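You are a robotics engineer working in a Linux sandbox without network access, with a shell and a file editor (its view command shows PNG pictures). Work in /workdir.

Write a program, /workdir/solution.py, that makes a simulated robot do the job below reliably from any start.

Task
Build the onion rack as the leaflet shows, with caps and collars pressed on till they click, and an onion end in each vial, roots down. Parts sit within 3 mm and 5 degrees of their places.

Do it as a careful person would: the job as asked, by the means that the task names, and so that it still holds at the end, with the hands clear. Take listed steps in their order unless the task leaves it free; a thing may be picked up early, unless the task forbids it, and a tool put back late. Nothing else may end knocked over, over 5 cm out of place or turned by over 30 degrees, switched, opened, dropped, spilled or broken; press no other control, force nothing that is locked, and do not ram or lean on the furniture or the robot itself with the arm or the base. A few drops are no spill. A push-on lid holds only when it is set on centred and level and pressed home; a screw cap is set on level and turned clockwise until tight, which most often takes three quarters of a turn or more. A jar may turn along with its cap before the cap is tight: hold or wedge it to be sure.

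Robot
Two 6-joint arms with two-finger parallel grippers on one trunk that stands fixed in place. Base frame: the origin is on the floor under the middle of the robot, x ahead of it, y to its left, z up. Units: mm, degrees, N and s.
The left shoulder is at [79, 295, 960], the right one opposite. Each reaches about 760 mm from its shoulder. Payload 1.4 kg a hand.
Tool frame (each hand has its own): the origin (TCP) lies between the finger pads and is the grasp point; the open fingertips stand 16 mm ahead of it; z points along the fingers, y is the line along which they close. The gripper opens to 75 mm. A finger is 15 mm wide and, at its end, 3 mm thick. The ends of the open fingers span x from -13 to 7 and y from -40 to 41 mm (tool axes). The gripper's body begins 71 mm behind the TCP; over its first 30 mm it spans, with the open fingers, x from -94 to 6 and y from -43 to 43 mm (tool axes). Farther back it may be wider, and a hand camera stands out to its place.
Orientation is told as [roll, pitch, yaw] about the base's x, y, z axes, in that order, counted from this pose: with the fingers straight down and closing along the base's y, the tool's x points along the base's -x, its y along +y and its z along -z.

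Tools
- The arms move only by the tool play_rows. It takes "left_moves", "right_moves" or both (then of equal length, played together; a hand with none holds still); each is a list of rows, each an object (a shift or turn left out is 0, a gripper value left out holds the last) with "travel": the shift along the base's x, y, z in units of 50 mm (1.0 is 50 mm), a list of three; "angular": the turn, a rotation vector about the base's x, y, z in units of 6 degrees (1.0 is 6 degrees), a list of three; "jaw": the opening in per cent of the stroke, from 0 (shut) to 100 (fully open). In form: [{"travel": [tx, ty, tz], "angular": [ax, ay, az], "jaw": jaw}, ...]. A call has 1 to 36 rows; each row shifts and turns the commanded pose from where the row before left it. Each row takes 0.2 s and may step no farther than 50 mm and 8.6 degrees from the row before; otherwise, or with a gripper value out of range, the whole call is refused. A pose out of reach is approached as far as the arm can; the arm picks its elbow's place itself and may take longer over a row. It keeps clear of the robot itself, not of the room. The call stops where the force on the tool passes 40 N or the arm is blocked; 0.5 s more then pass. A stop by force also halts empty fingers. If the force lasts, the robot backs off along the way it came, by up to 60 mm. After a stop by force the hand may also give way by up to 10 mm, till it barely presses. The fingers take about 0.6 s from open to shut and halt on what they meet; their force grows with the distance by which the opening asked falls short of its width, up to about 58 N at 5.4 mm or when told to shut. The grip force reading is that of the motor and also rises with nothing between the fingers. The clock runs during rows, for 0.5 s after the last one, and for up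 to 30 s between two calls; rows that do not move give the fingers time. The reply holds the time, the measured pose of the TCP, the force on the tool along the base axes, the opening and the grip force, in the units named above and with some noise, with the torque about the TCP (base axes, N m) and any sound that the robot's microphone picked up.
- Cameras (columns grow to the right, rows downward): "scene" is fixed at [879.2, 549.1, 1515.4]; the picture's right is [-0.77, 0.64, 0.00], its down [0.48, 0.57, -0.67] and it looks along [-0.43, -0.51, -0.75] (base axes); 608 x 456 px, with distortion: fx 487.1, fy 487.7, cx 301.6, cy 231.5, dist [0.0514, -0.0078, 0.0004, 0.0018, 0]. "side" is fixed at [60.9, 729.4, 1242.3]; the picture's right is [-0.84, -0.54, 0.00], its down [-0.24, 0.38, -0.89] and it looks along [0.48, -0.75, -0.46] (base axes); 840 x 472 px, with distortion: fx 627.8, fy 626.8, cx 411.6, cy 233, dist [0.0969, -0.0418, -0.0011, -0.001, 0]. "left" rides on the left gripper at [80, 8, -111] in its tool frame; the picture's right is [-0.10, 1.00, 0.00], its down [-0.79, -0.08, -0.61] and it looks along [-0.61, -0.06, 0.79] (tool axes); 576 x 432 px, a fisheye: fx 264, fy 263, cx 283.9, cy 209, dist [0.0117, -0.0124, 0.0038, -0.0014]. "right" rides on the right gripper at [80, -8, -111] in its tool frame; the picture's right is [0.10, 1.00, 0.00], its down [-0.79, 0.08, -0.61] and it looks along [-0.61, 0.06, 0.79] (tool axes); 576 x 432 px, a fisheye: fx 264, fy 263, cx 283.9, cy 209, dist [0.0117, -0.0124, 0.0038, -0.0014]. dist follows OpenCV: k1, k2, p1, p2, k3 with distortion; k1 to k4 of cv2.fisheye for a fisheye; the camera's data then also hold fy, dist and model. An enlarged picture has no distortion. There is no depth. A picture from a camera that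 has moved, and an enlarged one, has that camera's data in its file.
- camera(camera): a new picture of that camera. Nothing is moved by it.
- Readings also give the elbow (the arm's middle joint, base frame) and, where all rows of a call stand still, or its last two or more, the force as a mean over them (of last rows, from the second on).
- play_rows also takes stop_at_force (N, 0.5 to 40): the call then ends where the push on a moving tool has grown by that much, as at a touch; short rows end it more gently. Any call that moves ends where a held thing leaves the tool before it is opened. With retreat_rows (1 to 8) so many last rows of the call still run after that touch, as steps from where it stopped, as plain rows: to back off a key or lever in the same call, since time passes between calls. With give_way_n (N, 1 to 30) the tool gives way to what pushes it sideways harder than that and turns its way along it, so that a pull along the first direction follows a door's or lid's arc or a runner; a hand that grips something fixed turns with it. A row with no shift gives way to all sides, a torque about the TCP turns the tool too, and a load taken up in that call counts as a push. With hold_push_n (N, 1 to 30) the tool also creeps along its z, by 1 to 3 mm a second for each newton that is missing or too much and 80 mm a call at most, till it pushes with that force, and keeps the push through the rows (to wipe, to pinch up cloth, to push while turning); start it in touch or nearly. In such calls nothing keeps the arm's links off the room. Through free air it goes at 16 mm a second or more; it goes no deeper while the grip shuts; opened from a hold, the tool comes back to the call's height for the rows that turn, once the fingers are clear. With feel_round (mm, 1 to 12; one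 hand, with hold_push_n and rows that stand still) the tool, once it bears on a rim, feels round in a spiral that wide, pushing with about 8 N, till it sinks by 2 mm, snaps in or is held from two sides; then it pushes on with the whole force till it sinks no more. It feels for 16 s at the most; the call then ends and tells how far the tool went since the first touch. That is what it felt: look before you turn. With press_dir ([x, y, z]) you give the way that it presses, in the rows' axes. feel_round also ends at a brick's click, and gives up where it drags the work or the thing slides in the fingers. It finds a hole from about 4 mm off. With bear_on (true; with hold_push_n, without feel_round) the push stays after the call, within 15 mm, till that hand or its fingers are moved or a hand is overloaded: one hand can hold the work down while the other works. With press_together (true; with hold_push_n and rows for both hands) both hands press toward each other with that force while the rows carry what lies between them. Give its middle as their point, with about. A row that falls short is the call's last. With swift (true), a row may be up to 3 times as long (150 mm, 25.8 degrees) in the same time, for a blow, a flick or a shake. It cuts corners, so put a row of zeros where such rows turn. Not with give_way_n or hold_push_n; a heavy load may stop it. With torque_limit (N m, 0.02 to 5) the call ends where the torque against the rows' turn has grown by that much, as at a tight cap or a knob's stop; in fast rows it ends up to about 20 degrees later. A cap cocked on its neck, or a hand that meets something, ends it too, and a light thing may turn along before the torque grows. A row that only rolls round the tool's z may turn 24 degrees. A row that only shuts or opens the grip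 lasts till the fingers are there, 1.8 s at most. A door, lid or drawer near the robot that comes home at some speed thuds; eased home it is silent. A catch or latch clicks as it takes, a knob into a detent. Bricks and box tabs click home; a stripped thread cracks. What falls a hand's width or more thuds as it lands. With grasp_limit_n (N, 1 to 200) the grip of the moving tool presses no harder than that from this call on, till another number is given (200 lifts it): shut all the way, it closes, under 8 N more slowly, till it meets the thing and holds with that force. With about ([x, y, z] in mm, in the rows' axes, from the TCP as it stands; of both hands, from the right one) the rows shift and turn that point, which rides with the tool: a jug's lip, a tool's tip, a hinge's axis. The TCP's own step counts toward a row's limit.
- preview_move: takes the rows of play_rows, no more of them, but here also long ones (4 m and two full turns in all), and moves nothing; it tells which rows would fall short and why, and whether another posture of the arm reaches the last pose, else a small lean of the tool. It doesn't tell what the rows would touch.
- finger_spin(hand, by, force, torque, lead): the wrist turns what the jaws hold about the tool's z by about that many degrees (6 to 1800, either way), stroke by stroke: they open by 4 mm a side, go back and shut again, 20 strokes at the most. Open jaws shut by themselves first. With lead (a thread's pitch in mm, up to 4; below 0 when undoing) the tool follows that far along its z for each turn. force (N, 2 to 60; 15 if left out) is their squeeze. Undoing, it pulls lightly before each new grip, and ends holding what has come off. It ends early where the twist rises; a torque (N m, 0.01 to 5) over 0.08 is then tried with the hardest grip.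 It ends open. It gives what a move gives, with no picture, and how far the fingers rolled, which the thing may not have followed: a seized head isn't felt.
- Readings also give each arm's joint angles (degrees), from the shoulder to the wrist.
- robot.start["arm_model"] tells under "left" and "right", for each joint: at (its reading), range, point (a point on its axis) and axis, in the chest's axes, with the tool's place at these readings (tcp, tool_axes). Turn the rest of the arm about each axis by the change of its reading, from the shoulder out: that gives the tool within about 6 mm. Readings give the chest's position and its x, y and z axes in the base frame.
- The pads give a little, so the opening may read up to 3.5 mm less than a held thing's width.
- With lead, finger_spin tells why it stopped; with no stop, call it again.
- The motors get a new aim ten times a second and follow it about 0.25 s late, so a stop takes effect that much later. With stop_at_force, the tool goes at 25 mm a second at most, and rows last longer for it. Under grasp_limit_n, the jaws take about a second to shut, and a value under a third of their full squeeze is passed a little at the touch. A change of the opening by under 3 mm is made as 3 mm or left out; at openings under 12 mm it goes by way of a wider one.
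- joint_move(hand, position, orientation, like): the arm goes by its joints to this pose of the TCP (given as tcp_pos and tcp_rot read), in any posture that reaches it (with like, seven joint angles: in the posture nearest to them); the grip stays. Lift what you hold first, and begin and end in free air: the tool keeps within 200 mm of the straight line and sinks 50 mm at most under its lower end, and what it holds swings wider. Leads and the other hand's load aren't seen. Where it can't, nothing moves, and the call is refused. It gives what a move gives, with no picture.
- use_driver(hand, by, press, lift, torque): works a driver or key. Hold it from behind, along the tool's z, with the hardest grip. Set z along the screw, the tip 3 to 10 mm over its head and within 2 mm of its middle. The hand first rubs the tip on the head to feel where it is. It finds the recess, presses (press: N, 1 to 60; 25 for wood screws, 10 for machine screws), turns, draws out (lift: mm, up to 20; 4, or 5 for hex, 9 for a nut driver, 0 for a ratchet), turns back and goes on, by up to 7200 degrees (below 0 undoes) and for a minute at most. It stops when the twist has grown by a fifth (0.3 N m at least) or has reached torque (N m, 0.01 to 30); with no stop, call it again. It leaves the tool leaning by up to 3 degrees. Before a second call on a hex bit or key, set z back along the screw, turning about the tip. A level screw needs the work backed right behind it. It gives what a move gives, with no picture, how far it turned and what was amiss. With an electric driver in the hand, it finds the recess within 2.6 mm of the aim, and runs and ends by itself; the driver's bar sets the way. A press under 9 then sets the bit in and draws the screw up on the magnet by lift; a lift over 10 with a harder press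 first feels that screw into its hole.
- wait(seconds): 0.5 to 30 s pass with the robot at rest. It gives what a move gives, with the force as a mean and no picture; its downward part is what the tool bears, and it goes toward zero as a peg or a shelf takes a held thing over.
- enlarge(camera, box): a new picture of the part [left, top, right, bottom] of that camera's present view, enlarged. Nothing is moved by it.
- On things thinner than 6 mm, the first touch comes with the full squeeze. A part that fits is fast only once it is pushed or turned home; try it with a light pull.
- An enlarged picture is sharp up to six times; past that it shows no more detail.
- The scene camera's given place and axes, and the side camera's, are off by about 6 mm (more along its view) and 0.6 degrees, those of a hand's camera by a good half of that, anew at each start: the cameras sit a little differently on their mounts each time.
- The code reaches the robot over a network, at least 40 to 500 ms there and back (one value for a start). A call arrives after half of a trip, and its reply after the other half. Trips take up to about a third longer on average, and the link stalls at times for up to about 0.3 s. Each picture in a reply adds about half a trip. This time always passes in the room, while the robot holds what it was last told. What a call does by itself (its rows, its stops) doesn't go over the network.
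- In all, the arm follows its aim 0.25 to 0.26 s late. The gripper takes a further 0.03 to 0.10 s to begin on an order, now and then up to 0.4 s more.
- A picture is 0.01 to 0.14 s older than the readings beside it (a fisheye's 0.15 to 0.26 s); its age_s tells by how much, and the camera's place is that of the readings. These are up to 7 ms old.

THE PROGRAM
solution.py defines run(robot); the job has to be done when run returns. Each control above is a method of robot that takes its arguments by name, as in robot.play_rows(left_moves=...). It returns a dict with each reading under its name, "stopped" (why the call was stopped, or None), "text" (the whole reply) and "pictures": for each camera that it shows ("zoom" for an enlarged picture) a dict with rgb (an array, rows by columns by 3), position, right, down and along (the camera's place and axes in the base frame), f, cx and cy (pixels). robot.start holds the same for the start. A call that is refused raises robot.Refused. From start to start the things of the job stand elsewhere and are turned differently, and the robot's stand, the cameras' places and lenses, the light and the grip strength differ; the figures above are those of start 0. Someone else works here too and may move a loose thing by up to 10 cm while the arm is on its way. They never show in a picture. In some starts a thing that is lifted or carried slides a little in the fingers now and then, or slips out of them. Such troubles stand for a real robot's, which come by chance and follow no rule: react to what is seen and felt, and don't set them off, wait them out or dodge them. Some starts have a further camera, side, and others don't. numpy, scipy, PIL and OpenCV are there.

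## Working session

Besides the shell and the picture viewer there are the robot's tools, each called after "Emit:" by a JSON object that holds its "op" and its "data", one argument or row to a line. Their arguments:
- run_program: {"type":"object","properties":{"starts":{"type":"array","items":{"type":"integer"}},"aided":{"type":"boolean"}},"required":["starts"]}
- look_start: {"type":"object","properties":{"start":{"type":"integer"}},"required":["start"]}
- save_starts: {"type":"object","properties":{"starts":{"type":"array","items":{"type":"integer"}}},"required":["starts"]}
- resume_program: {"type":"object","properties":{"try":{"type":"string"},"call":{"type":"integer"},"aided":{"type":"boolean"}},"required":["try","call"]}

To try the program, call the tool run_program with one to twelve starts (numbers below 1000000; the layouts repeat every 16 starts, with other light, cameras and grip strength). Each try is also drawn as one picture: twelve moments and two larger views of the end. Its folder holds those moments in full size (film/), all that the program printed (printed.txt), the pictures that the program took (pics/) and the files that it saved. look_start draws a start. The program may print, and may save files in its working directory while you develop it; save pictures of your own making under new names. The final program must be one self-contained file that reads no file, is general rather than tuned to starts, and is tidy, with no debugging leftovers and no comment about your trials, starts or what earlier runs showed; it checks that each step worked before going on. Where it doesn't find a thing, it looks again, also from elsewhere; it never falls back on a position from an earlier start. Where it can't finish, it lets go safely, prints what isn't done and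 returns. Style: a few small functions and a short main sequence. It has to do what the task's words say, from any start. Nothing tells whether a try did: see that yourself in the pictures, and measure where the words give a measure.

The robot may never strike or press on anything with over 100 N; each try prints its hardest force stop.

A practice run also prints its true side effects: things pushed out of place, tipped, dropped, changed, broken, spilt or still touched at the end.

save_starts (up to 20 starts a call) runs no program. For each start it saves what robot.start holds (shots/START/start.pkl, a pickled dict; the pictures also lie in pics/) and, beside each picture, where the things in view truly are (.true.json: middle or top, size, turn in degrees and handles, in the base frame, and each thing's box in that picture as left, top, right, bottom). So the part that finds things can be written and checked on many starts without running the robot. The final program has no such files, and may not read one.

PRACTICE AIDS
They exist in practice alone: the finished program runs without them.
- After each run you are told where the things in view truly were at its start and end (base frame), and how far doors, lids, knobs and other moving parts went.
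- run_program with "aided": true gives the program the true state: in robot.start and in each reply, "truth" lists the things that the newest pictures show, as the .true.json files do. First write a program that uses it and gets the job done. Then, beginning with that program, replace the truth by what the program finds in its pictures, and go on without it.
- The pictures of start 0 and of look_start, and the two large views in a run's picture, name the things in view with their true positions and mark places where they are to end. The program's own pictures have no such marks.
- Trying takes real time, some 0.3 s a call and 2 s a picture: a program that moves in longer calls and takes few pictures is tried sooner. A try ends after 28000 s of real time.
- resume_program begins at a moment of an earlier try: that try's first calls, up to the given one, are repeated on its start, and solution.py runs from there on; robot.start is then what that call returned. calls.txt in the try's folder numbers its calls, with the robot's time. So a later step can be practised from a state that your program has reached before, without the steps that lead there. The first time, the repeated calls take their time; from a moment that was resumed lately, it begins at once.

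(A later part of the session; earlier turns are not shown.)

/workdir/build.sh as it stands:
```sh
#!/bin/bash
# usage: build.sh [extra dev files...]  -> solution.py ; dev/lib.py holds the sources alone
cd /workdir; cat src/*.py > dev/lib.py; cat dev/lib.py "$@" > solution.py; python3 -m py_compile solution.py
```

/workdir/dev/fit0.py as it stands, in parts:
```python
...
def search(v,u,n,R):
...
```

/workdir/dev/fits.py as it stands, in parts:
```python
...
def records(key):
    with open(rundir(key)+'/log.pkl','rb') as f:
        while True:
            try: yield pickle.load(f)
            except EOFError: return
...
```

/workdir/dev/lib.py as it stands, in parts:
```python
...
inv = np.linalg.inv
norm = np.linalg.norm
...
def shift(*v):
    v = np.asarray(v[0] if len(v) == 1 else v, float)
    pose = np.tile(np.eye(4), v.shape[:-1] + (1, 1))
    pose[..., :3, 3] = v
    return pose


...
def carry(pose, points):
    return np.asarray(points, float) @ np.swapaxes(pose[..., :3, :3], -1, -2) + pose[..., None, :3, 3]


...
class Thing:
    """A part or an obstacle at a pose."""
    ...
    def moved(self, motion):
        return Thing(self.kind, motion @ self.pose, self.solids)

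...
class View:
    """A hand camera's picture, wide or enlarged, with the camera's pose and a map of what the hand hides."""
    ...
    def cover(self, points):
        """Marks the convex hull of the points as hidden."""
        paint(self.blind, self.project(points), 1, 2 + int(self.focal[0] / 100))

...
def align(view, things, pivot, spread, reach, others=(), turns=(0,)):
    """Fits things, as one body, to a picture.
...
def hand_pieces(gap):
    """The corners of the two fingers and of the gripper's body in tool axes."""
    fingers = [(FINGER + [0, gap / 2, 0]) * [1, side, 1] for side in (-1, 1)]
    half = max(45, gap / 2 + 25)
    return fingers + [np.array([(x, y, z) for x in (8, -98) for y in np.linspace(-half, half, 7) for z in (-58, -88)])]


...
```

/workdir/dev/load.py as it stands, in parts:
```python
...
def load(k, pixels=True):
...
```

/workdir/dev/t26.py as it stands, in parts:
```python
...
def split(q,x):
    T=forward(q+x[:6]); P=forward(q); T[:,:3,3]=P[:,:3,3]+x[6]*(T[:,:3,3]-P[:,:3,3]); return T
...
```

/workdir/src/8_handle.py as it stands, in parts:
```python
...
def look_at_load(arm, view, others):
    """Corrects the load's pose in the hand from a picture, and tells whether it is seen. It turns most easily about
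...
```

```bash
cd /workdir/dev; export OMP_NUM_THREADS=1 OPENBLAS_NUM_THREADS=1; grep -n "SLACKS" ../src/8_handle.py; cat > t82.py <<'E'
"""t82.py REGEX [lo hi]: redoes the in-hand fits of vials and posts with the slide guesses"""
from dbg import *
from fits import records
import os,re,time,types
lo,hi=(int(sys.argv[2]),int(sys.argv[3])) if len(sys.argv)>2 else (0,9999)
N=0; T=0
for key in sorted(os.listdir('/workdir/runs')):
    if not re.match(sys.argv[1],key) or not os.path.exists('/workdir/runs/'+key+'/log.pkl'): continue
    pic=None; res=None
    for n,name,kw,r in records(key):
        if n>hi: break
        if n<lo: continue
        if name in('camera','enlarge'): pic=list(r['pictures'].values())[0]
        if name=='note' and kw.get('what')=='align' and kw['things'][0][0] in('vial','post') and list(kw['spread'])==[3,3,1,1,1,2] and res is None:
            pic['rgb']=cv2.imdecode(pic['png'],1); v=View(pic); v.pose=kw['pose']
            for piece in hand_pieces(kw['gap']): v.cover(carry(kw['tool'],piece))
            k,p,s=kw['things'][0]
            arm=types.SimpleNamespace(mount=inv(kw['tool'])@kw['pose'],load=Thing(k,inv(kw['tool'])@p))
            t0=time.process_time(); look_at_load(arm,v,[Thing(*t) for t in kw['others']]); T+=time.process_time()-t0; N+=1
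            new=arm.load.moved(kw['tool']); old=Thing(k,kw['move']@p)
            res=(n,k,kw['share'],new.middle-old.middle,new)
            res+=(align(v,[new],shift(new.middle),[.01]*6,1,[Thing(*t) for t in kw['others']])[1],)
        if name=='note' and kw.get('what')=='say' and res:
            m=re.search(r'true \(array\(\[([^\]]+)\]',kw['text'])
            if 'sight' in kw['text'] and m:
                d=np.array([float(x) for x in m.group(1).split(',')])
                if norm(res[3])>1 or abs(d[2])>4: print(key[:3],key.split('start')[1],res[0],res[1],'share %.2f>%.2f'%(res[2],res[5]),'error',d.round(0),'>',(d-res[3]).round(0))
            res=None
print(N,'fits',T/max(N,1),'s each')
E
python3 t82.py '039_start188' 60 210; python3 t82.py '022_start56' 170 190;  python3 t82.py '027_start98' 205 225; python3 t82.py '030_start109' 80 100; python3 t82.py '023_start66' 60 80
```

```text
12:SLACKS = {
81:    tool, slack, axes = view.pose @ inv(arm.mount), SLACKS[arm.load.kind], arm.load.pose[:3, :3].T
039 188 93 post share 0.75>0.83 error [-1.  0. -4.] > [-1.  0. -1.]
039 188 197 vial share 0.61>0.76 error [ -2.   2. -12.] > [-1.  1. -0.]
039 188 199 vial share 0.59>0.82 error [ -4.   4. -16.] > [-1.  1.  0.]
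9 fits 1.339804715111111 s each
022 56 181 vial share 0.63>0.83 error [ -0.  -0. -17.] > [-1. -1. -0.]
022 56 183 vial share 0.65>0.84 error [ -1.  -1. -14.] > [-2. -0.  0.]
2 fits 1.458048147 s each
027 98 216 vial share 0.58>0.70 error [ -1.   2. -12.] > [-2.  1. -1.]
027 98 218 vial share 0.65>0.69 error [-0.  1. -9.] > [-1.  1. -4.]
027 98 225 vial share 0.61>0.70 error [-2.  2. -3.] > [-2.  2. -1.]
3 fits 1.811378822 s each
030 109 93 post share 0.55>0.88 error [ -1.  -0. -11.] > [-2.  1. -1.]
2 fits 0.8389871755 s each
023 66 73 post share 0.62>0.83 error [ 0. -1. -5.] > [-1.  0. -0.]
2 fits 1.1439536930000003 s each
```

```bash
cd /workdir/dev; export OMP_NUM_THREADS=1 OPENBLAS_NUM_THREADS=1; (timeout 560 python3 t82.py '039_start1(7|80|82|83|84)' > /tmp/a.txt 2>&1 &  timeout 560 python3 t82.py '039_start1(85|86|87|9)|035_start17[23]' > /tmp/b.txt 2>&1; wait); cat /tmp/a.txt /tmp/b.txt | cut -c1-150 | tail -30
```

```text
79 fits 1.336890116189874 s each
94 fits 1.3760363077234048 s each
```

```bash
cd /workdir && rm -rf old/src_n && cp -r src old/src_n && ./build.sh && awk 'length>120' solution.py; wc -l solution.py; grep -n -E "truth|open\(|pickle|say\(" solution.py; python3 -m pyflakes solution.py 2>/dev/null | head
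```

```text
1625 solution.py
```

Emit:
{"op": "run_program", "data": {
  "starts": [200,201,202,203,204,205,206,207,208,209,210,211]
}}

```text
start 200: the program ran to its end; ended at 1198 s after 536 calls; force stops 0; side effects: none; picture: runs/041_start200/film.png
truly, at the start (base frame, mm): slate base middle [515.0, -61.0, 754.0], turned -89.0 degrees; square post middle [428.0, 24.0, 780.0], turned -13.0 degrees; square post middle [401.0, 107.0, 780.0], turned -15.0 degrees; vial rail middle [617.0, -97.0, 758.0], turned -91.0 degrees; growing vial middle [351.0, 302.0, 784.0], turned 76.0 degrees; green onion end middle [581.0, -302.0, 759.0], turned -89.0 degrees; growing vial middle [339.0, 146.0, 784.0], turned -111.0 degrees; green onion end middle [581.0, -342.0, 759.0], turned -89.0 degrees; growing vial middle [555.0, 262.0, 784.0], turned 97.0 degrees; green onion end middle [581.0, -382.0, 759.0], turned -89.0 degrees; growing vial middle [438.0, 207.0, 784.0], turned 148.0 degrees; green onion end middle [582.0, -422.0, 759.0], turned -89.0 degrees; post cap middle [531.0, 169.0, 749.0], turned -61.0 degrees; post cap middle [592.0, 107.0, 749.0], turned 100.0 degrees; vial collar middle [428.0, -108.0, 749.0], turned 73.0 degrees; vial collar middle [423.0, -204.0, 749.0], turned 104.0 degrees
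truly, at the end (base frame, mm): slate base middle [515.0, -61.0, 754.0], turned -89.0 degrees; square post middle [517.0, -193.0, 794.0], turned -89.0 degrees; square post middle [513.0, 71.0, 794.0], turned 1.0 degrees; vial rail middle [515.0, -61.0, 818.0], turned -89.0 degrees; growing vial middle [516.0, -145.0, 798.0], turned 52.0 degrees; green onion end middle [513.0, 22.0, 826.0], turned -67.0 degrees; growing vial middle [516.0, -88.0, 798.0], turned -140.0 degrees; green onion end middle [515.0, -33.0, 826.0], turned -80.0 degrees; growing vial middle [514.0, 23.0, 798.0], turned 55.0 degrees; green onion end middle [516.0, -145.0, 826.0], turned -147.0 degrees; growing vial middle [515.0, -33.0, 798.0], turned 117.0 degrees; green onion end middle [516.0, -90.0, 826.0], turned -128.0 degrees; post cap middle [513.0, 71.0, 833.0], turned -90.0 degrees; post cap middle [517.0, -193.0, 833.0], turned 103.0 degrees; vial collar middle [514.0, 23.0, 845.0], turned 105.0 degrees; vial collar middle [516.0, -145.0, 845.0], turned 119.0 degrees
The rack is built.

start 201: the program ran to its end; ended at 860 s after 441 calls; force stops 0; side effects: none; picture: runs/041_start201/film.png
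truly, at the start (base frame, mm): slate base middle [410.0, 12.0, 754.0], turned -89.0 degrees; square post middle [782.0, 214.0, 780.0], turned 64.0 degrees; square post middle [545.0, 229.0, 780.0], turned -36.0 degrees; vial rail middle [565.0, 34.0, 758.0], turned -87.0 degrees; growing vial middle [287.0, 384.0, 784.0], turned -91.0 degrees; green onion end middle [459.0, -205.0, 759.0], turned -72.0 degrees; growing vial middle [301.0, 250.0, 784.0], turned 63.0 degrees; green onion end middle [472.0, -243.0, 759.0], turned -72.0 degrees; growing vial middle [436.0, 373.0, 784.0], turned -23.0 degrees; green onion end middle [485.0, -281.0, 759.0], turned -72.0 degrees; growing vial middle [415.0, 297.0, 784.0], turned -151.0 degrees; green onion end middle [497.0, -319.0, 759.0], turned -72.0 degrees; post cap middle [496.0, 178.0, 749.0], turned -68.0 degrees; post cap middle [638.0, 257.0, 749.0], turned -152.0 degrees; vial collar middle [528.0, -407.0, 749.0], turned 177.0 degrees; vial collar middle [312.0, 81.0, 749.0], turned -81.0 degrees
truly, at the end (base frame, mm): slate base middle [410.0, 12.0, 754.0], turned -89.0 degrees; square post middle [413.0, -120.0, 794.0], turned 1.0 degrees; square post middle [408.0, 144.0, 794.0], turned 1.0 degrees; vial rail middle [410.0, 12.0, 818.0], turned -89.0 degrees; growing vial middle [412.0, -72.0, 798.0], turned -172.0 degrees; green onion end middle [408.0, 96.0, 826.0], turned -53.0 degrees; growing vial middle [411.0, -16.0, 798.0], turned 15.0 degrees; green onion end middle [411.0, 41.0, 826.0], turned -82.0 degrees; growing vial middle [410.0, 40.0, 798.0], turned -79.0 degrees; green onion end middle [411.0, -16.0, 826.0], turned -98.0 degrees; growing vial middle [409.0, 97.0, 798.0], turned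 168.0 degrees; green onion end middle [412.0, -73.0, 826.0], turned -20.0 degrees; post cap middle [408.0, 144.0, 833.0], turned -77.0 degrees; post cap middle [413.0, -120.0, 833.0], turned 170.0 degrees; vial collar middle [412.0, -72.0, 845.0], turned -140.0 degrees; vial collar middle [411.0, -16.0, 845.0], turned -123.0 degrees
The rack is built.

start 202: the program ran to its end; ended at 1105 s after 508 calls; force stops 0; side effects: none; picture: runs/041_start202/film.png
truly, at the start (base frame, mm): slate base middle [451.0, -95.0, 754.0], turned -83.0 degrees; square post middle [292.0, 75.0, 780.0], turned 53.0 degrees; square post middle [559.0, 318.0, 780.0], turned -117.0 degrees; vial rail middle [567.0, -69.0, 758.0], turned -88.0 degrees; growing vial middle [306.0, 292.0, 784.0], turned -32.0 degrees; green onion end middle [433.0, -353.0, 759.0], turned -83.0 degrees; growing vial middle [348.0, 100.0, 784.0], turned -55.0 degrees; green onion end middle [438.0, -392.0, 759.0], turned -83.0 degrees; growing vial middle [519.0, 263.0, 784.0], turned 27.0 degrees; green onion end middle [444.0, -432.0, 759.0], turned -83.0 degrees; growing vial middle [429.0, 157.0, 784.0], turned -22.0 degrees; green onion end middle [449.0, -472.0, 759.0], turned -83.0 degrees; post cap middle [467.0, 104.0, 749.0], turned -8.0 degrees; post cap middle [597.0, 206.0, 749.0], turned 153.0 degrees; vial collar middle [319.0, -383.0, 749.0], turned -90.0 degrees; vial collar middle [272.0, -44.0, 749.0], turned -106.0 degrees
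truly, at the end (base frame, mm): slate base middle [451.0, -95.0, 754.0], turned -83.0 degrees; square post middle [468.0, -226.0, 794.0], turned 7.0 degrees; square post middle [435.0, 36.0, 794.0], turned -83.0 degrees; vial rail middle [451.0, -95.0, 818.0], turned -83.0 degrees; growing vial middle [462.0, -178.0, 798.0], turned -60.0 degrees; green onion end middle [441.0, -10.0, 826.0], turned -27.0 degrees; growing vial middle [455.0, -122.0, 798.0], turned -92.0 degrees; green onion end middle [448.0, -65.0, 826.0], turned -110.0 degrees; growing vial middle [448.0, -67.0, 798.0], turned -7.0 degrees; green onion end middle [454.0, -123.0, 826.0], turned -114.0 degrees; growing vial middle [441.0, -11.0, 798.0], turned -51.0 degrees; green onion end middle [462.0, -178.0, 826.0], turned -33.0 degrees; post cap middle [468.0, -226.0, 833.0], turned -113.0 degrees; post cap middle [435.0, 36.0, 833.0], turned 131.0 degrees; vial collar middle [462.0, -178.0, 845.0], turned -62.0 degrees; vial collar middle [441.0, -11.0, 845.0], turned -90.0 degrees
Looking again: the collar is not where it was seen.
The rack is built.

start 203: the program ran to its end; ended at 1050 s after 468 calls; force stops 0; side effects: none; picture: runs/041_start203/film.png
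truly, at the start (base frame, mm): slate base middle [396.0, 55.0, 754.0], turned 108.0 degrees; square post middle [552.0, 11.0, 780.0], turned 16.0 degrees; square post middle [610.0, 358.0, 780.0], turned 147.0 degrees; vial rail middle [617.0, -30.0, 758.0], turned -90.0 degrees; growing vial middle [328.0, 341.0, 784.0], turned 146.0 degrees; green onion end middle [477.0, -223.0, 759.0], turned -100.0 degrees; growing vial middle [406.0, 276.0, 784.0], turned -113.0 degrees; green onion end middle [470.0, -262.0, 759.0], turned -100.0 degrees; growing vial middle [483.0, 363.0, 784.0], turned -64.0 degrees; green onion end middle [464.0, -302.0, 759.0], turned -100.0 degrees; growing vial middle [530.0, 220.0, 784.0], turned -88.0 degrees; green onion end middle [457.0, -341.0, 759.0], turned -100.0 degrees; post cap middle [604.0, 251.0, 749.0], turned -119.0 degrees; post cap middle [537.0, 164.0, 749.0], turned 100.0 degrees; vial collar middle [340.0, -289.0, 749.0], turned -154.0 degrees; vial collar middle [431.0, -456.0, 749.0], turned 166.0 degrees
truly, at the end (base frame, mm): slate base middle [396.0, 55.0, 754.0], turned 108.0 degrees; square post middle [437.0, -71.0, 794.0], turned 18.0 degrees; square post middle [356.0, 180.0, 794.0], turned -162.0 degrees; vial rail middle [396.0, 54.0, 818.0], turned -72.0 degrees; growing vial middle [388.0, 81.0, 798.0], turned 101.0 degrees; green onion end middle [421.0, -25.0, 826.0], turned -36.0 degrees; growing vial middle [371.0, 135.0, 798.0], turned -147.0 degrees; green onion end middle [405.0, 28.0, 827.0], turned -100.0 degrees; growing vial middle [405.0, 28.0, 798.0], turned -116.0 degrees; green onion end middle [388.0, 79.0, 826.0], turned -75.0 degrees; growing vial middle [422.0, -25.0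, 798.0], turned -122.0 degrees; green onion end middle [372.0, 134.0, 826.0], turned -47.0 degrees; post cap middle [437.0, -71.0, 833.0], turned -160.0 degrees; post cap middle [356.0, 180.0, 833.0], turned 129.0 degrees; vial collar middle [371.0, 135.0, 845.0], turned -37.0 degrees; vial collar middle [388.0, 81.0, 845.0], turned -136.0 degrees
The rack is built.

start 204: the program ran to its end; ended at 972 s after 472 calls; force stops 0; side effects: none; picture: runs/041_start204/film.png
truly, at the start (base frame, mm): slate base middle [506.0, -56.0, 754.0], turned -88.0 degrees; square post middle [418.0, -6.0, 780.0], turned 107.0 degrees; square post middle [502.0, 235.0, 780.0], turned -7.0 degrees; vial rail middle [622.0, -103.0, 758.0], turned -87.0 degrees; growing vial middle [350.0, 284.0, 784.0], turned -72.0 degrees; green onion end middle [454.0, -295.0, 759.0], turned -69.0 degrees; growing vial middle [387.0, 176.0, 784.0], turned -87.0 degrees; green onion end middle [469.0, -332.0, 759.0], turned -69.0 degrees; growing vial middle [472.0, 294.0, 784.0], turned -67.0 degrees; green onion end middle [484.0, -370.0, 759.0], turned -69.0 degrees; growing vial middle [495.0, 167.0, 784.0], turned 152.0 degrees; green onion end middle [498.0, -407.0, 759.0], turned -69.0 degrees; post cap middle [558.0, 135.0, 749.0], turned 157.0 degrees; post cap middle [634.0, 118.0, 749.0], turned -161.0 degrees; vial collar middle [346.0, -30.0, 749.0], turned -88.0 degrees; vial collar middle [654.0, -374.0, 749.0], turned 135.0 degrees
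truly, at the end (base frame, mm): slate base middle [506.0, -56.0, 754.0], turned -88.0 degrees; square post middle [511.0, -188.0, 794.0], turned 93.0 degrees; square post middle [501.0, 75.0, 794.0], turned 2.0 degrees; vial rail middle [506.0, -57.0, 818.0], turned -88.0 degrees; growing vial middle [510.0, -141.0, 798.0], turned -103.0 degrees; green onion end middle [508.0, -82.0, 826.0], turned -63.0 degrees; growing vial middle [507.0, -84.0, 798.0], turned -107.0 degrees; green onion end middle [502.0, 26.0, 826.0], turned -62.0 degrees; growing vial middle [502.0, 28.0, 798.0], turned -95.0 degrees; green onion end middle [506.0, -27.0, 826.0], turned -70.0 degrees; growing vial middle [505.0, -28.0, 798.0], turned 132.0 degrees; green onion end middle [509.0, -141.0, 826.0], turned -52.0 degrees; post cap middle [501.0, 75.0, 833.0], turned 119.0 degrees; post cap middle [511.0, -188.0, 833.0], turned -169.0 degrees; vial collar middle [502.0, 28.0, 845.0], turned -65.0 degrees; vial collar middle [505.0, -28.0, 845.0], turned 174.0 degrees
The rack is built.

start 205: the program ran to its end; ended at 1195 s after 494 calls; force stops 0; side effects: none; picture: runs/041_start205/film.png
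truly, at the start (base frame, mm): slate base middle [514.0, -100.0, 754.0], turned 78.0 degrees; square post middle [570.0, 195.0, 780.0], turned -35.0 degrees; square post middle [674.0, 234.0, 780.0], turned 151.0 degrees; vial rail middle [671.0, -71.0, 758.0], turned -90.0 degrees; growing vial middle [395.0, 320.0, 784.0], turned -87.0 degrees; green onion end middle [552.0, -335.0, 759.0], turned -96.0 degrees; growing vial middle [497.0, 116.0, 784.0], turned -60.0 degrees; green onion end middle [548.0, -374.0, 759.0], turned -96.0 degrees; growing vial middle [481.0, 268.0, 784.0], turned -176.0 degrees; green onion end middle [544.0, -414.0, 759.0], turned -96.0 degrees; growing vial middle [500.0, 208.0, 784.0], turned 67.0 degrees; green onion end middle [540.0, -454.0, 759.0], turned -96.0 degrees; post cap middle [650.0, 168.0, 749.0], turned -51.0 degrees; post cap middle [634.0, 115.0, 749.0], turned 92.0 degrees; vial collar middle [426.0, -460.0, 749.0], turned -14.0 degrees; vial collar middle [392.0, -235.0, 749.0], turned 102.0 degrees
truly, at the end (base frame, mm): slate base middle [513.0, -100.0, 754.0], turned 78.0 degrees; square post middle [542.0, 29.0, 794.0], turned -12.0 degrees; square post middle [486.0, -229.0, 794.0], turned 168.0 degrees; vial rail middle [514.0, -100.0, 818.0], turned -102.0 degrees; growing vial middle [496.0, -183.0, 798.0], turned -90.0 degrees; green onion end middle [495.0, -184.0, 826.0], turned -150.0 degrees; growing vial middle [531.0, -19.0, 798.0], turned -72.0 degrees; green onion end middle [521.0, -72.0, 826.0], turned -130.0 degrees; growing vial middle [508.0, -127.0, 798.0], turned 144.0 degrees; green onion end middle [531.0, -16.0, 827.0], turned -117.0 degrees; growing vial middle [520.0,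 -73.0, 798.0], turned 43.0 degrees; green onion end middle [510.0, -128.0, 826.0], turned -145.0 degrees; post cap middle [486.0, -229.0, 833.0], turned -62.0 degrees; post cap middle [542.0, 29.0, 833.0], turned 80.0 degrees; vial collar middle [496.0, -183.0, 845.0], turned 25.0 degrees; vial collar middle [520.0, -73.0, 845.0], turned 131.0 degrees
The rack is built.

start 206: the program ran to its end; ended at 1236 s after 515 calls; force stops 0; side effects: none; picture: runs/041_start206/film.png
truly, at the start (base frame, mm): slate base middle [462.0, -95.0, 754.0], turned 95.0 degrees; square post middle [527.0, 219.0, 780.0], turned -2.0 degrees; square post middle [368.0, 40.0, 780.0], turned 171.0 degrees; vial rail middle [638.0, -103.0, 758.0], turned -89.0 degrees; growing vial middle [356.0, 309.0, 784.0], turned 100.0 degrees; green onion end middle [524.0, -336.0, 759.0], turned -124.0 degrees; growing vial middle [335.0, 125.0, 784.0], turned -64.0 degrees; green onion end middle [502.0, -370.0, 759.0], turned -124.0 degrees; growing vial middle [385.0, 247.0, 784.0], turned -82.0 degrees; green onion end middle [479.0, -403.0, 759.0], turned -124.0 degrees; growing vial middle [497.0, 124.0, 784.0], turned -168.0 degrees; green onion end middle [457.0, -436.0, 759.0], turned -124.0 degrees; post cap middle [544.0, 115.0, 749.0], turned 90.0 degrees; post cap middle [635.0, 148.0, 749.0], turned 133.0 degrees; vial collar middle [349.0, -241.0, 749.0], turned 19.0 degrees; vial collar middle [325.0, -486.0, 749.0], turned 158.0 degrees
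truly, at the end (base frame, mm): slate base middle [462.0, -95.0, 754.0], turned 95.0 degrees; square post middle [450.0, 36.0, 794.0], turned 5.0 degrees; square post middle [475.0, -227.0, 794.0], turned 95.0 degrees; vial rail middle [462.0, -96.0, 818.0], turned -85.0 degrees; growing vial middle [470.0, -179.0, 798.0], turned 28.0 degrees; green onion end middle [471.0, -180.0, 826.0], turned -49.0 degrees; growing vial middle [465.0, -123.0, 798.0], turned -97.0 degrees; green onion end middle [464.0, -123.0, 826.0], turned -141.0 degrees; growing vial middle [460.0, -67.0, 798.0], turned -122.0 degrees; green onion end middle [459.0, -67.0, 826.0], turned -119.0 degrees; growing vial middle [455.0, -11.0, 798.0], turned 173.0 degrees; green onion end middle [454.0, -12.0, 826.0], turned -110.0 degrees; post cap middle [475.0, -227.0, 833.0], turned 35.0 degrees; post cap middle [450.0, 36.0, 833.0], turned 119.0 degrees; vial collar middle [465.0, -123.0, 845.0], turned 34.0 degrees; vial collar middle [470.0, -179.0, 845.0], turned -156.0 degrees
The rack is built.

start 207: the program ran to its end; ended at 1005 s after 511 calls; force stops 0; side effects: none; picture: runs/041_start207/film.png
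truly, at the start (base frame, mm): slate base middle [449.0, -111.0, 754.0], turned 77.0 degrees; square post middle [351.0, 92.0, 780.0], turned 55.0 degrees; square post middle [615.0, 200.0, 780.0], turned 76.0 degrees; vial rail middle [625.0, -96.0, 758.0], turned -92.0 degrees; growing vial middle [360.0, 248.0, 784.0], turned 162.0 degrees; green onion end middle [541.0, -391.0, 759.0], turned -79.0 degrees; growing vial middle [393.0, 183.0, 784.0], turned -104.0 degrees; green onion end middle [549.0, -430.0, 759.0], turned -79.0 degrees; growing vial middle [516.0, 233.0, 784.0], turned -60.0 degrees; green onion end middle [557.0, -469.0, 759.0], turned -79.0 degrees; growing vial middle [464.0, 146.0, 784.0], turned -70.0 degrees; green onion end middle [565.0, -509.0, 759.0], turned -79.0 degrees; post cap middle [630.0, 108.0, 749.0], turned 34.0 degrees; post cap middle [560.0, 70.0, 749.0], turned 113.0 degrees; vial collar middle [419.0, -535.0, 749.0], turned 55.0 degrees; vial collar middle [365.0, -369.0, 749.0], turned -68.0 degrees
truly, at the end (base frame, mm): slate base middle [449.0, -111.0, 754.0], turned 77.0 degrees; square post middle [419.0, -239.0, 794.0], turned -12.0 degrees; square post middle [479.0, 18.0, 794.0], turned 76.0 degrees; vial rail middle [449.0, -110.0, 818.0], turned -103.0 degrees; growing vial middle [430.0, -193.0, 798.0], turned 139.0 degrees; green onion end middle [466.0, -29.0, 826.0], turned -96.0 degrees; growing vial middle [443.0, -139.0, 798.0], turned -138.0 degrees; green onion end middle [455.0, -83.0, 826.0], turned -102.0 degrees; growing vial middle [455.0, -84.0, 798.0], turned -93.0 degrees; green onion end middle [443.0, -137.0, 827.0], turned -78.0 degrees; growing vial middle [468.0, -29.0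, 798.0], turned -94.0 degrees; green onion end middle [432.0, -192.0, 827.0], turned -150.0 degrees; post cap middle [419.0, -239.0, 833.0], turned 11.0 degrees; post cap middle [479.0, 18.0, 833.0], turned 90.0 degrees; vial collar middle [443.0, -138.0, 845.0], turned 110.0 degrees; vial collar middle [430.0, -193.0, 845.0], turned -32.0 degrees
Looking again: the fingers did not close properly on the onion.
The rack is built.

start 208: the program ran to its end; ended at 782 s after 365 calls; force stops 0; side effects: on rail is still touched; picture: runs/041_start208/film.png
truly, at the start (base frame, mm): slate base middle [530.0, -42.0, 754.0], turned -85.0 degrees; square post middle [412.0, 254.0, 780.0], turned -178.0 degrees; square post middle [413.0, -72.0, 780.0], turned -63.0 degrees; vial rail middle [686.0, 40.0, 758.0], turned -96.0 degrees; growing vial middle [402.0, 308.0, 784.0], turned -152.0 degrees; green onion end middle [566.0, -311.0, 759.0], turned -66.0 degrees; growing vial middle [415.0, 102.0, 784.0], turned -112.0 degrees; green onion end middle [583.0, -347.0, 759.0], turned -66.0 degrees; growing vial middle [594.0, 347.0, 784.0], turned -93.0 degrees; green onion end middle [599.0, -383.0, 759.0], turned -66.0 degrees; growing vial middle [523.0, 196.0, 784.0], turned 36.0 degrees; green onion end middle [616.0, -420.0, 759.0], turned -66.0 degrees; post cap middle [508.0, 300.0, 749.0], turned -124.0 degrees; post cap middle [772.0, 238.0, 749.0], turned -21.0 degrees; vial collar middle [419.0, -3.0, 749.0], turned -123.0 degrees; vial collar middle [429.0, -215.0, 749.0], turned -176.0 degrees
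truly, at the end (base frame, mm): slate base middle [530.0, -42.0, 754.0], turned -85.0 degrees; square post middle [519.0, 89.0, 794.0], turned -85.0 degrees; square post middle [541.0, -174.0, 794.0], turned -85.0 degrees; vial rail middle [273.0, 323.0, 984.0], turned -90.0 degrees; growing vial middle [402.0, 308.0, 784.0], turned -152.0 degrees; green onion end middle [566.0, -311.0, 759.0], turned -66.0 degrees; growing vial middle [415.0, 102.0, 784.0], turned -112.0 degrees; green onion end middle [583.0, -347.0, 759.0], turned -66.0 degrees; growing vial middle [594.0, 347.0, 784.0], turned -93.0 degrees; green onion end middle [599.0, -383.0, 759.0], turned -66.0 degrees; growing vial middle [523.0, 196.0, 784.0], turned 36.0 degrees; green onion end middle [616.0, -420.0, 759.0], turned -66.0 degrees; post cap middle [508.0, 300.0, 749.0], turned -124.0 degrees; post cap middle [772.0, 238.0, 749.0], turned -21.0 degrees; vial collar middle [419.0, -3.0, 749.0], turned -123.0 degrees; vial collar middle [429.0, -215.0, 749.0], turned -176.0 degrees
Looking again: the rail cannot be put in as it now sits in the hand.
Looking again: there is no room to put the rail down.
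Looking again: there is no room to put the rail down.
Looking again: there is no room to put the rail down.
Looking again: there is no room to put the rail down.
Looking again: there is no room to put the rail down.
Looking again: there is no room to put the rail down.
Looking again: there is no room to put the rail down.
Looking again: there is no room to put the rail down.
Not done, because not every rail could be put in. Still to be put in: 1 x rail, 2 x cap, 4 x vial, 4 x collar, 4 x onion.

start 209: the program ran to its end; ended at 1088 s after 449 calls; force stops 0; side effects: none; picture: runs/041_start209/film.png
truly, at the start (base frame, mm): slate base middle [424.0, -93.0, 754.0], turned -92.0 degrees; square post middle [339.0, 47.0, 780.0], turned 41.0 degrees; square post middle [731.0, 236.0, 780.0], turned -31.0 degrees; vial rail middle [573.0, -65.0, 758.0], turned -83.0 degrees; growing vial middle [282.0, 286.0, 784.0], turned 29.0 degrees; green onion end middle [451.0, -315.0, 759.0], turned -70.0 degrees; growing vial middle [375.0, 158.0, 784.0], turned -76.0 degrees; green onion end middle [465.0, -352.0, 759.0], turned -70.0 degrees; growing vial middle [310.0, 207.0, 784.0], turned -112.0 degrees; green onion end middle [478.0, -390.0, 759.0], turned -70.0 degrees; growing vial middle [466.0, 192.0, 784.0], turned -117.0 degrees; green onion end middle [492.0, -427.0, 759.0], turned -70.0 degrees; post cap middle [500.0, 96.0, 749.0], turned 82.0 degrees; post cap middle [592.0, 151.0, 749.0], turned -53.0 degrees; vial collar middle [476.0, -536.0, 749.0], turned 23.0 degrees; vial collar middle [603.0, -314.0, 749.0], turned -73.0 degrees
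truly, at the end (base frame, mm): slate base middle [424.0, -93.0, 754.0], turned -92.0 degrees; square post middle [420.0, -225.0, 794.0], turned -2.0 degrees; square post middle [429.0, 39.0, 794.0], turned -2.0 degrees; vial rail middle [424.0, -93.0, 818.0], turned -92.0 degrees; growing vial middle [421.0, -177.0, 798.0], turned 6.0 degrees; green onion end middle [426.0, -10.0, 826.0], turned -96.0 degrees; growing vial middle [425.0, -65.0, 798.0], turned -100.0 degrees; green onion end middle [425.0, -65.0, 826.0], turned -110.0 degrees; growing vial middle [424.0, -121.0, 798.0], turned -160.0 degrees; green onion end middle [423.0, -123.0, 827.0], turned -92.0 degrees; growing vial middle [427.0, -9.0, 798.0], turned -148.0 degrees; green onion end middle [420.0, -177.0, 826.0], turned -7.0 degrees; post cap middle [429.0, 39.0, 833.0], turned 61.0 degrees; post cap middle [420.0, -225.0, 833.0], turned -101.0 degrees; vial collar middle [424.0, -121.0, 845.0], turned 138.0 degrees; vial collar middle [425.0, -65.0, 845.0], turned -37.0 degrees
The rack is built.

start 210: the program ran to its end; ended at 1125 s after 530 calls; force stops 0; side effects: none; picture: runs/041_start210/film.png
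truly, at the start (base frame, mm): slate base middle [457.0, -144.0, 754.0], turned 85.0 degrees; square post middle [415.0, 172.0, 780.0], turned -16.0 degrees; square post middle [657.0, 204.0, 780.0], turned 155.0 degrees; vial rail middle [574.0, -146.0, 758.0], turned -96.0 degrees; growing vial middle [377.0, 249.0, 784.0], turned 163.0 degrees; green onion end middle [554.0, -363.0, 759.0], turned -75.0 degrees; growing vial middle [486.0, 166.0, 784.0], turned -72.0 degrees; green onion end middle [564.0, -402.0, 759.0], turned -75.0 degrees; growing vial middle [525.0, 242.0, 784.0], turned -104.0 degrees; green onion end middle [574.0, -440.0, 759.0], turned -75.0 degrees; growing vial middle [399.0, 74.0, 784.0], turned -79.0 degrees; green onion end middle [584.0, -479.0, 759.0], turned -75.0 degrees; post cap middle [660.0, 130.0, 749.0], turned 124.0 degrees; post cap middle [556.0, 65.0, 749.0], turned -47.0 degrees; vial collar middle [335.0, -198.0, 749.0], turned -135.0 degrees; vial collar middle [308.0, -380.0, 749.0], turned 105.0 degrees
truly, at the end (base frame, mm): slate base middle [457.0, -144.0, 754.0], turned 85.0 degrees; square post middle [469.0, -13.0, 794.0], turned -5.0 degrees; square post middle [445.0, -275.0, 794.0], turned 85.0 degrees; vial rail middle [457.0, -143.0, 818.0], turned -95.0 degrees; growing vial middle [449.0, -228.0, 798.0], turned 133.0 degrees; green onion end middle [464.0, -61.0, 826.0], turned -95.0 degrees; growing vial middle [460.0, -117.0, 798.0], turned -97.0 degrees; green onion end middle [462.0, -116.0, 827.0], turned -93.0 degrees; growing vial middle [464.0, -60.0, 798.0], turned -148.0 degrees; green onion end middle [454.0, -172.0, 826.0], turned -101.0 degrees; growing vial middle [455.0,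 -172.0, 798.0], turned -116.0 degrees; green onion end middle [448.0, -228.0, 827.0], turned -141.0 degrees; post cap middle [445.0, -275.0, 833.0], turned 69.0 degrees; post cap middle [469.0, -13.0, 833.0], turned -62.0 degrees; vial collar middle [464.0, -60.0, 845.0], turned -117.0 degrees; vial collar middle [449.0, -228.0, 845.0], turned 119.0 degrees
The rack is built.

start 211: the program ran to its end; ended at 1506 s after 629 calls; force stops 0; side effects: none; picture: runs/041_start211/film.png
truly, at the start (base frame, mm): slate base middle [483.0, -128.0, 754.0], turned -92.0 degrees; square post middle [401.0, -80.0, 780.0], turned 170.0 degrees; square post middle [650.0, 217.0, 780.0], turned 99.0 degrees; vial rail middle [611.0, -86.0, 758.0], turned 94.0 degrees; growing vial middle [351.0, 276.0, 784.0], turned -133.0 degrees; green onion end middle [588.0, -384.0, 759.0], turned -91.0 degrees; growing vial middle [355.0, 56.0, 784.0], turned -64.0 degrees; green onion end middle [587.0, -424.0, 759.0], turned -91.0 degrees; growing vial middle [390.0, 163.0, 784.0], turned 159.0 degrees; green onion end middle [586.0, -464.0, 759.0], turned -91.0 degrees; growing vial middle [452.0, 159.0, 784.0], turned 176.0 degrees; green onion end middle [585.0, -504.0, 759.0], turned -91.0 degrees; post cap middle [523.0, 117.0, 749.0], turned 87.0 degrees; post cap middle [707.0, 156.0, 749.0], turned 95.0 degrees; vial collar middle [474.0, -534.0, 749.0], turned -103.0 degrees; vial collar middle [461.0, -407.0, 749.0], turned -41.0 degrees
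truly, at the end (base frame, mm): slate base middle [483.0, -128.0, 754.0], turned -92.0 degrees; square post middle [479.0, -259.0, 794.0], turned 179.0 degrees; square post middle [488.0, 5.0, 794.0], turned 88.0 degrees; vial rail middle [483.0, -128.0, 818.0], turned 88.0 degrees; growing vial middle [481.0, -211.0, 798.0], turned 177.0 degrees; green onion end middle [484.0, -156.0, 826.0], turned -152.0 degrees; growing vial middle [483.0, -156.0, 798.0], turned -94.0 degrees; green onion end middle [486.0, -99.0, 826.0], turned -145.0 degrees; growing vial middle [485.0, -99.0, 798.0], turned 142.0 degrees; green onion end middle [484.0, -46.0, 826.0], turned -135.0 degrees; growing vial middle [486.0, -44.0, 798.0], turned 156.0 degrees; green onion end middle [482.0, -210.0, 826.0], turned -132.0 degrees; post cap middle [488.0, 5.0, 833.0], turned 55.0 degrees; post cap middle [479.0, -259.0, 833.0], turned 54.0 degrees; vial collar middle [486.0, -44.0, 845.0], turned 18.0 degrees; vial collar middle [481.0, -211.0, 845.0], turned -12.0 degrees
Looking again: the collar is not where it was seen.
The rack is built.
```

```bash
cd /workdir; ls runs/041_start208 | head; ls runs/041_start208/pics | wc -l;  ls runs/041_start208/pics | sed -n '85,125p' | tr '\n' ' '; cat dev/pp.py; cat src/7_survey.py
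```

```text
calls.txt
film
film.png
pics
printed.txt
solution.py
350
072_zoom.json 072_zoom.png 073_right.json 073_right.png 076_zoom.json 076_zoom.png 078_zoom.json 078_zoom.png 086_zoom.json 086_zoom.png 088_zoom.json 088_zoom.png 098_zoom.json 098_zoom.png 102_zoom.json 102_zoom.png 104_zoom.json 104_zoom.png 112_zoom.json 112_zoom.png 114_zoom.json 114_zoom.png 123_zoom.json 123_zoom.png 126_left.json 126_left.png 128_left.json 128_left.png 135_left.json 135_left.png 137_left.json 137_left.png 140_left.json 140_left.png 142_left.json 142_left.png 144_left.json 144_left.png 146_left.json 146_left.png 149_left.json """pp.py RUN_startS lo hi [cols scale]: the program's pictures of those calls (clean runs)"""
from dbg import *
import glob
d='/workdir/runs/'+sys.argv[1]; lo,hi=int(sys.argv[2]),int(sys.argv[3])
calls=[l.split() for l in open(d+'/calls.txt')]; calls=[l for l in calls if l[3] in('camera','enlarge')]
P=sorted(glob.glob(d+'/pics/*.png')); P=P[len(P)-len(calls):]; ims=[]
for l,p in zip(calls,P):
    if lo<=int(l[0])<=hi:
        im=cv2.imread(p)[...,::-1].copy(); im=cv2.resize(im,(int(im.shape[1]*432/im.shape[0]),432)); cv2.putText(im,l[0],(4,24),0,.9,(255,0,255),2); ims.append(im)
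mont(ims,'/tmp/m1.png',int(sys.argv[4]) if len(sys.argv)>4 else 4,float(sys.argv[5]) if len(sys.argv)>5 else .6)


# ---------------------------------------------------------------- surveying the bench

# The spread, reach and turns with which to fit a part that may be caught askew over its seat.
ASKEW = [4, 4, 8, 5, 5, 2], 20, range(-6, 7, 2)


class Bench:
    """The arms, and what is known of the table, the rack so far, the loose parts and the fixtures round them. After a
    mishap, the focus is the spot that needs another look."""

    def __init__(self, robot):
        self.arms = [Arm(robot, side) for side in ('left', 'right')]
        self.table, self.focus, self.rack, self.loose = None, None, [], []
        self.fixtures = [Thing('platform', shift(0, 0, 700), [(165, 440, 0, 0, 150)])]

    def things(self, *but):
        return [thing for thing in self.rack + self.loose + self.fixtures if thing not in but]

    def seat(self, kind, x):
        return self.rack[0].pose @ shift(x, 0, SEATS[kind].height)

    def vacant(self, kind):
        """The places along the base where a kind of part is still missing."""
        taken = [part.pose for part in self.rack if part.kind == kind]
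        return [x for x in SEATS[kind].places if all(norm((pose - self.seat(kind, x))[:2, 3]) > 20 for pose in taken)]

    def carries(self, part):
        """Whether a loose part is caught on the rack."""
        return self.rack[0].distance(np.array([[*part.middle[:2], TABLE + 14]]))[0] < 0

    def set_rack(self, pose):
        """Takes the base, with all that is on it, to stand level at a pose."""
        motion = level(pose) @ inv(self.rack[0].pose)
        for part in self.rack:
            part.pose = motion @ part.pose

    def make_room(self, arm):
        for other in self.arms:
            if other is not arm:
                park(other, self.things())


def viewpoint(arm, target, heading, pitch, height, aside):
    """A pose with the tool at the height from which the camera sees the target well above the fingers, or as near to
    that as the arm reaches."""
    pose = tool_pose([0, 0, height], heading, pitch)
    eye, sight = (pose @ arm.mount)[:3, 3], pose[:3, :3] @ [-0.3, aside, 0.95]
    pose = shift(target - eye - sight * (target[2] - eye[2]) / sight[2]) @ pose
    inward = (arm.foot[:3, 3] - pose[:3, 3]) * [1, 1, 0]
    poses = shift(np.outer(np.linspace(0, 0.4, 101), inward)) @ pose
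    return poses[np.minimum(arm.solve(poses)[1], 10).argmax()]


def lookouts(arm):
    """Poses from which an arm's camera overlooks the table."""
    return [tool_pose([x, arm.sign * y, z], arm.sign * heading, pitch) for x, y, z, heading, pitch in
            [(420, 70, 970, -10, 18), (470, 310, 980, -5, 22), (350, 350, 950, 0, 0), (350, 130, 950, 0, 0)]]


def lookouts_on(arm, centre):
    """Poses from which an arm's camera sees a point on the table, in postures that differ widely, one of them with the
    elbow nearly straight."""
    way = (centre - arm.foot[:3, 3]) * [1, 1, 0]
    bearing = np.degrees(np.arctan2(way[1], way[0]))
    poses = [viewpoint(arm, centre, bearing + arm.sign * swing, pitch, TABLE + height, arm.sign * aside) for
             swing, pitch, height, aside in [(-30, 10, 160, 0.2), (-25, 35, 160, -0.2), (0, 25, 230, 0),
                                             (45, 35, 160, 0.2), (45, 5, 170, -0.2)]]
    poses.insert(3, viewpoint(arm, centre + 0.3 * way, bearing, max(-3, (norm(way) - 490) / 6), TABLE + 170, 0))
    return [pose for pose in poses if arm.solve(pose)[1] > 3]


def calibrate(arm, base):
    """Calibrates an arm on the base, whose pose the first arm finds. Returns that pose and the views taken."""
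    views, sightings, tips_found, seen = [], [], False, base
    poses = lookouts(arm)
    while poses:
        arm.glide(poses.pop(0), straight=False)
        tips_found = arm.find_fingertips()
        views.append(arm.look())
        guesses = [seen] if sightings else spot_base(views[-1], TABLE + np.array([0, 18, -18, 36, -36]))
        share, pose = fit_base(views[-1], guesses)
        if share < 0.75:
            continue
        if not sightings:
            seen = level(pose)
            poses += lookouts_on(arm, seen[:3, 3])
        sightings.append((views[-1].q, inv(pose) @ views[-1].pose))
        seen = arm.calibrate(sightings, level(seen))
    if len(sightings) < 3 or not tips_found:
        raise Trouble(f'the {arm.side} arm could not calibrate itself on the base')
    base = level(seen) if base is None else base
    if base[:3, 0] @ seen[:3, 0] < 0:
        seen = seen @ turn('z', 180)
    arm.foot = base @ inv(seen) @ arm.shoulder
    for view in views:
        view.pose = arm.true(view.q) @ arm.mount
    return base, views


def take_stock(bench, views):
    """Finds the parts that are on the table."""
    known = bench.rack + [thing for thing in bench.fixtures if thing.kind == 'leaflet']
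    stands = [thing for thing in bench.fixtures if thing.kind == 'stand']
    taken = [part.kind for part in bench.loose + [arm.load for arm in bench.arms if arm.load]]
    for kind in 'rail', 'post', 'cap', 'collar', 'onion', 'vial':
        count = len(bench.vacant(kind)) - taken.count(kind)
        if count > 0:
            bench.loose += find_parts(views, kind, count, known + bench.loose, bench.table, stands)
    if not stands:
        bench.fixtures += [stand for part in bench.loose if part.kind in STANDS for stand in stands_under(part)]


def survey(bench):
    """Calibrates the arms and finds everything on the table."""
    base, views = None, []
    for arm in bench.arms:
        bench.make_room(arm)
        base, taken = calibrate(arm, base)
        views += taken
    bench.rack = [Thing('base', base)]
    leaflet = find_leaflet(views)
    bench.table = find_table(views, [*bench.rack, leaflet])
    wall = Thing('wall', shift(500, bench.table.skin[:, 1].min() - 110, TABLE), [(600, 100, 0, 0, 600)])
    behind = Thing('leaflet', level(leaflet.pose) @ shift(100, 0, 0), [(90, 212, 0, 0, 15)])
    bench.fixtures += [leaflet, behind, wall]
    take_stock(bench, views)


def tour(bench, arm, poses):
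    """The views from those of the poses that the hand can get to, if need be a little higher."""
    bench.make_room(arm)
    for pose in poses:
        higher = shift(np.outer(np.arange(0, 120, 20), Z)) @ pose
        clear = (room(higher, bulk(arm), bench.things()).min(1) > 30) & (arm.solve(higher)[1] > 0)
        if clear.any():
            with suppress(Trouble):
                travel(arm, higher[clear.argmax()], bench.things())
                view = arm.look()
                if arm.load:
                    view.cover(arm.held.skin)
                else:
                    arm.jaw = 100.0
                yield view


def find_rack(bench, views):
    """Finds the base, with all that is on it, standing level where it was or else anywhere."""
    base, *parts = bench.rack
    parts = [part.moved(inv(base.pose)) for part in parts]
    for anywhere in False, True:
        fits = []
        for view in views:
            guesses = [guess @ turn('z', 180 * (guess[:3, 0] @ base.pose[:3, 0] < 0))
                       for guess in (spot_base(view, [TABLE]) if anywhere else [base.pose])]
            share, pose = fit_base(view, guesses, parts)
            fits.append((share * (tilt_of(pose) < 2.5 and abs(pose[2, 3] - TABLE) < 8), pose))
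        share, pose = max(fits, key=lambda fit: fit[0])
        if share > 0.55:
            return bench.set_rack(pose)


def find_on_rack(bench, views, kind):
    """Finds the parts of a kind that have slid into their places unseen, and the rail if it is caught on a peg."""
    for x in bench.vacant(kind) if SEATS[kind].free else []:
        seat = bench.seat(kind, x)
        part = Thing(kind, seat)
        fitted = kind == 'rail' and any(refit(view, [part], bench.rack, seat, *ASKEW, 0.7) >= 0.7 for view in views[:3])
        if confirm(views, part, bench.rack) > 0.65 and norm((part.pose - seat)[:3, 3]) < 7:
            bench.rack.append(Thing(kind, seat))
        elif fitted:
            bench.loose.append(part)


def look_again(bench, kind):
    """Surveys the table anew, and its focus most of all."""
    views, spot, bench.focus = [], np.r_[bench.focus, TABLE], None
    for arm in bench.arms:
        views += tour(bench, arm, lookouts(arm) + (lookouts_on(arm, spot) if arm.sign * spot[1] > -100 else []))
    if not views:
        raise Trouble('the hands cannot get to where they see the table')
    views.sort(key=lambda view: -view.shows(view.project(bench.rack[0].skin)).mean())
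    bench.loose = []
    find_rack(bench, views[:4])
    find_on_rack(bench, views, kind)
    take_stock(bench, views)
```

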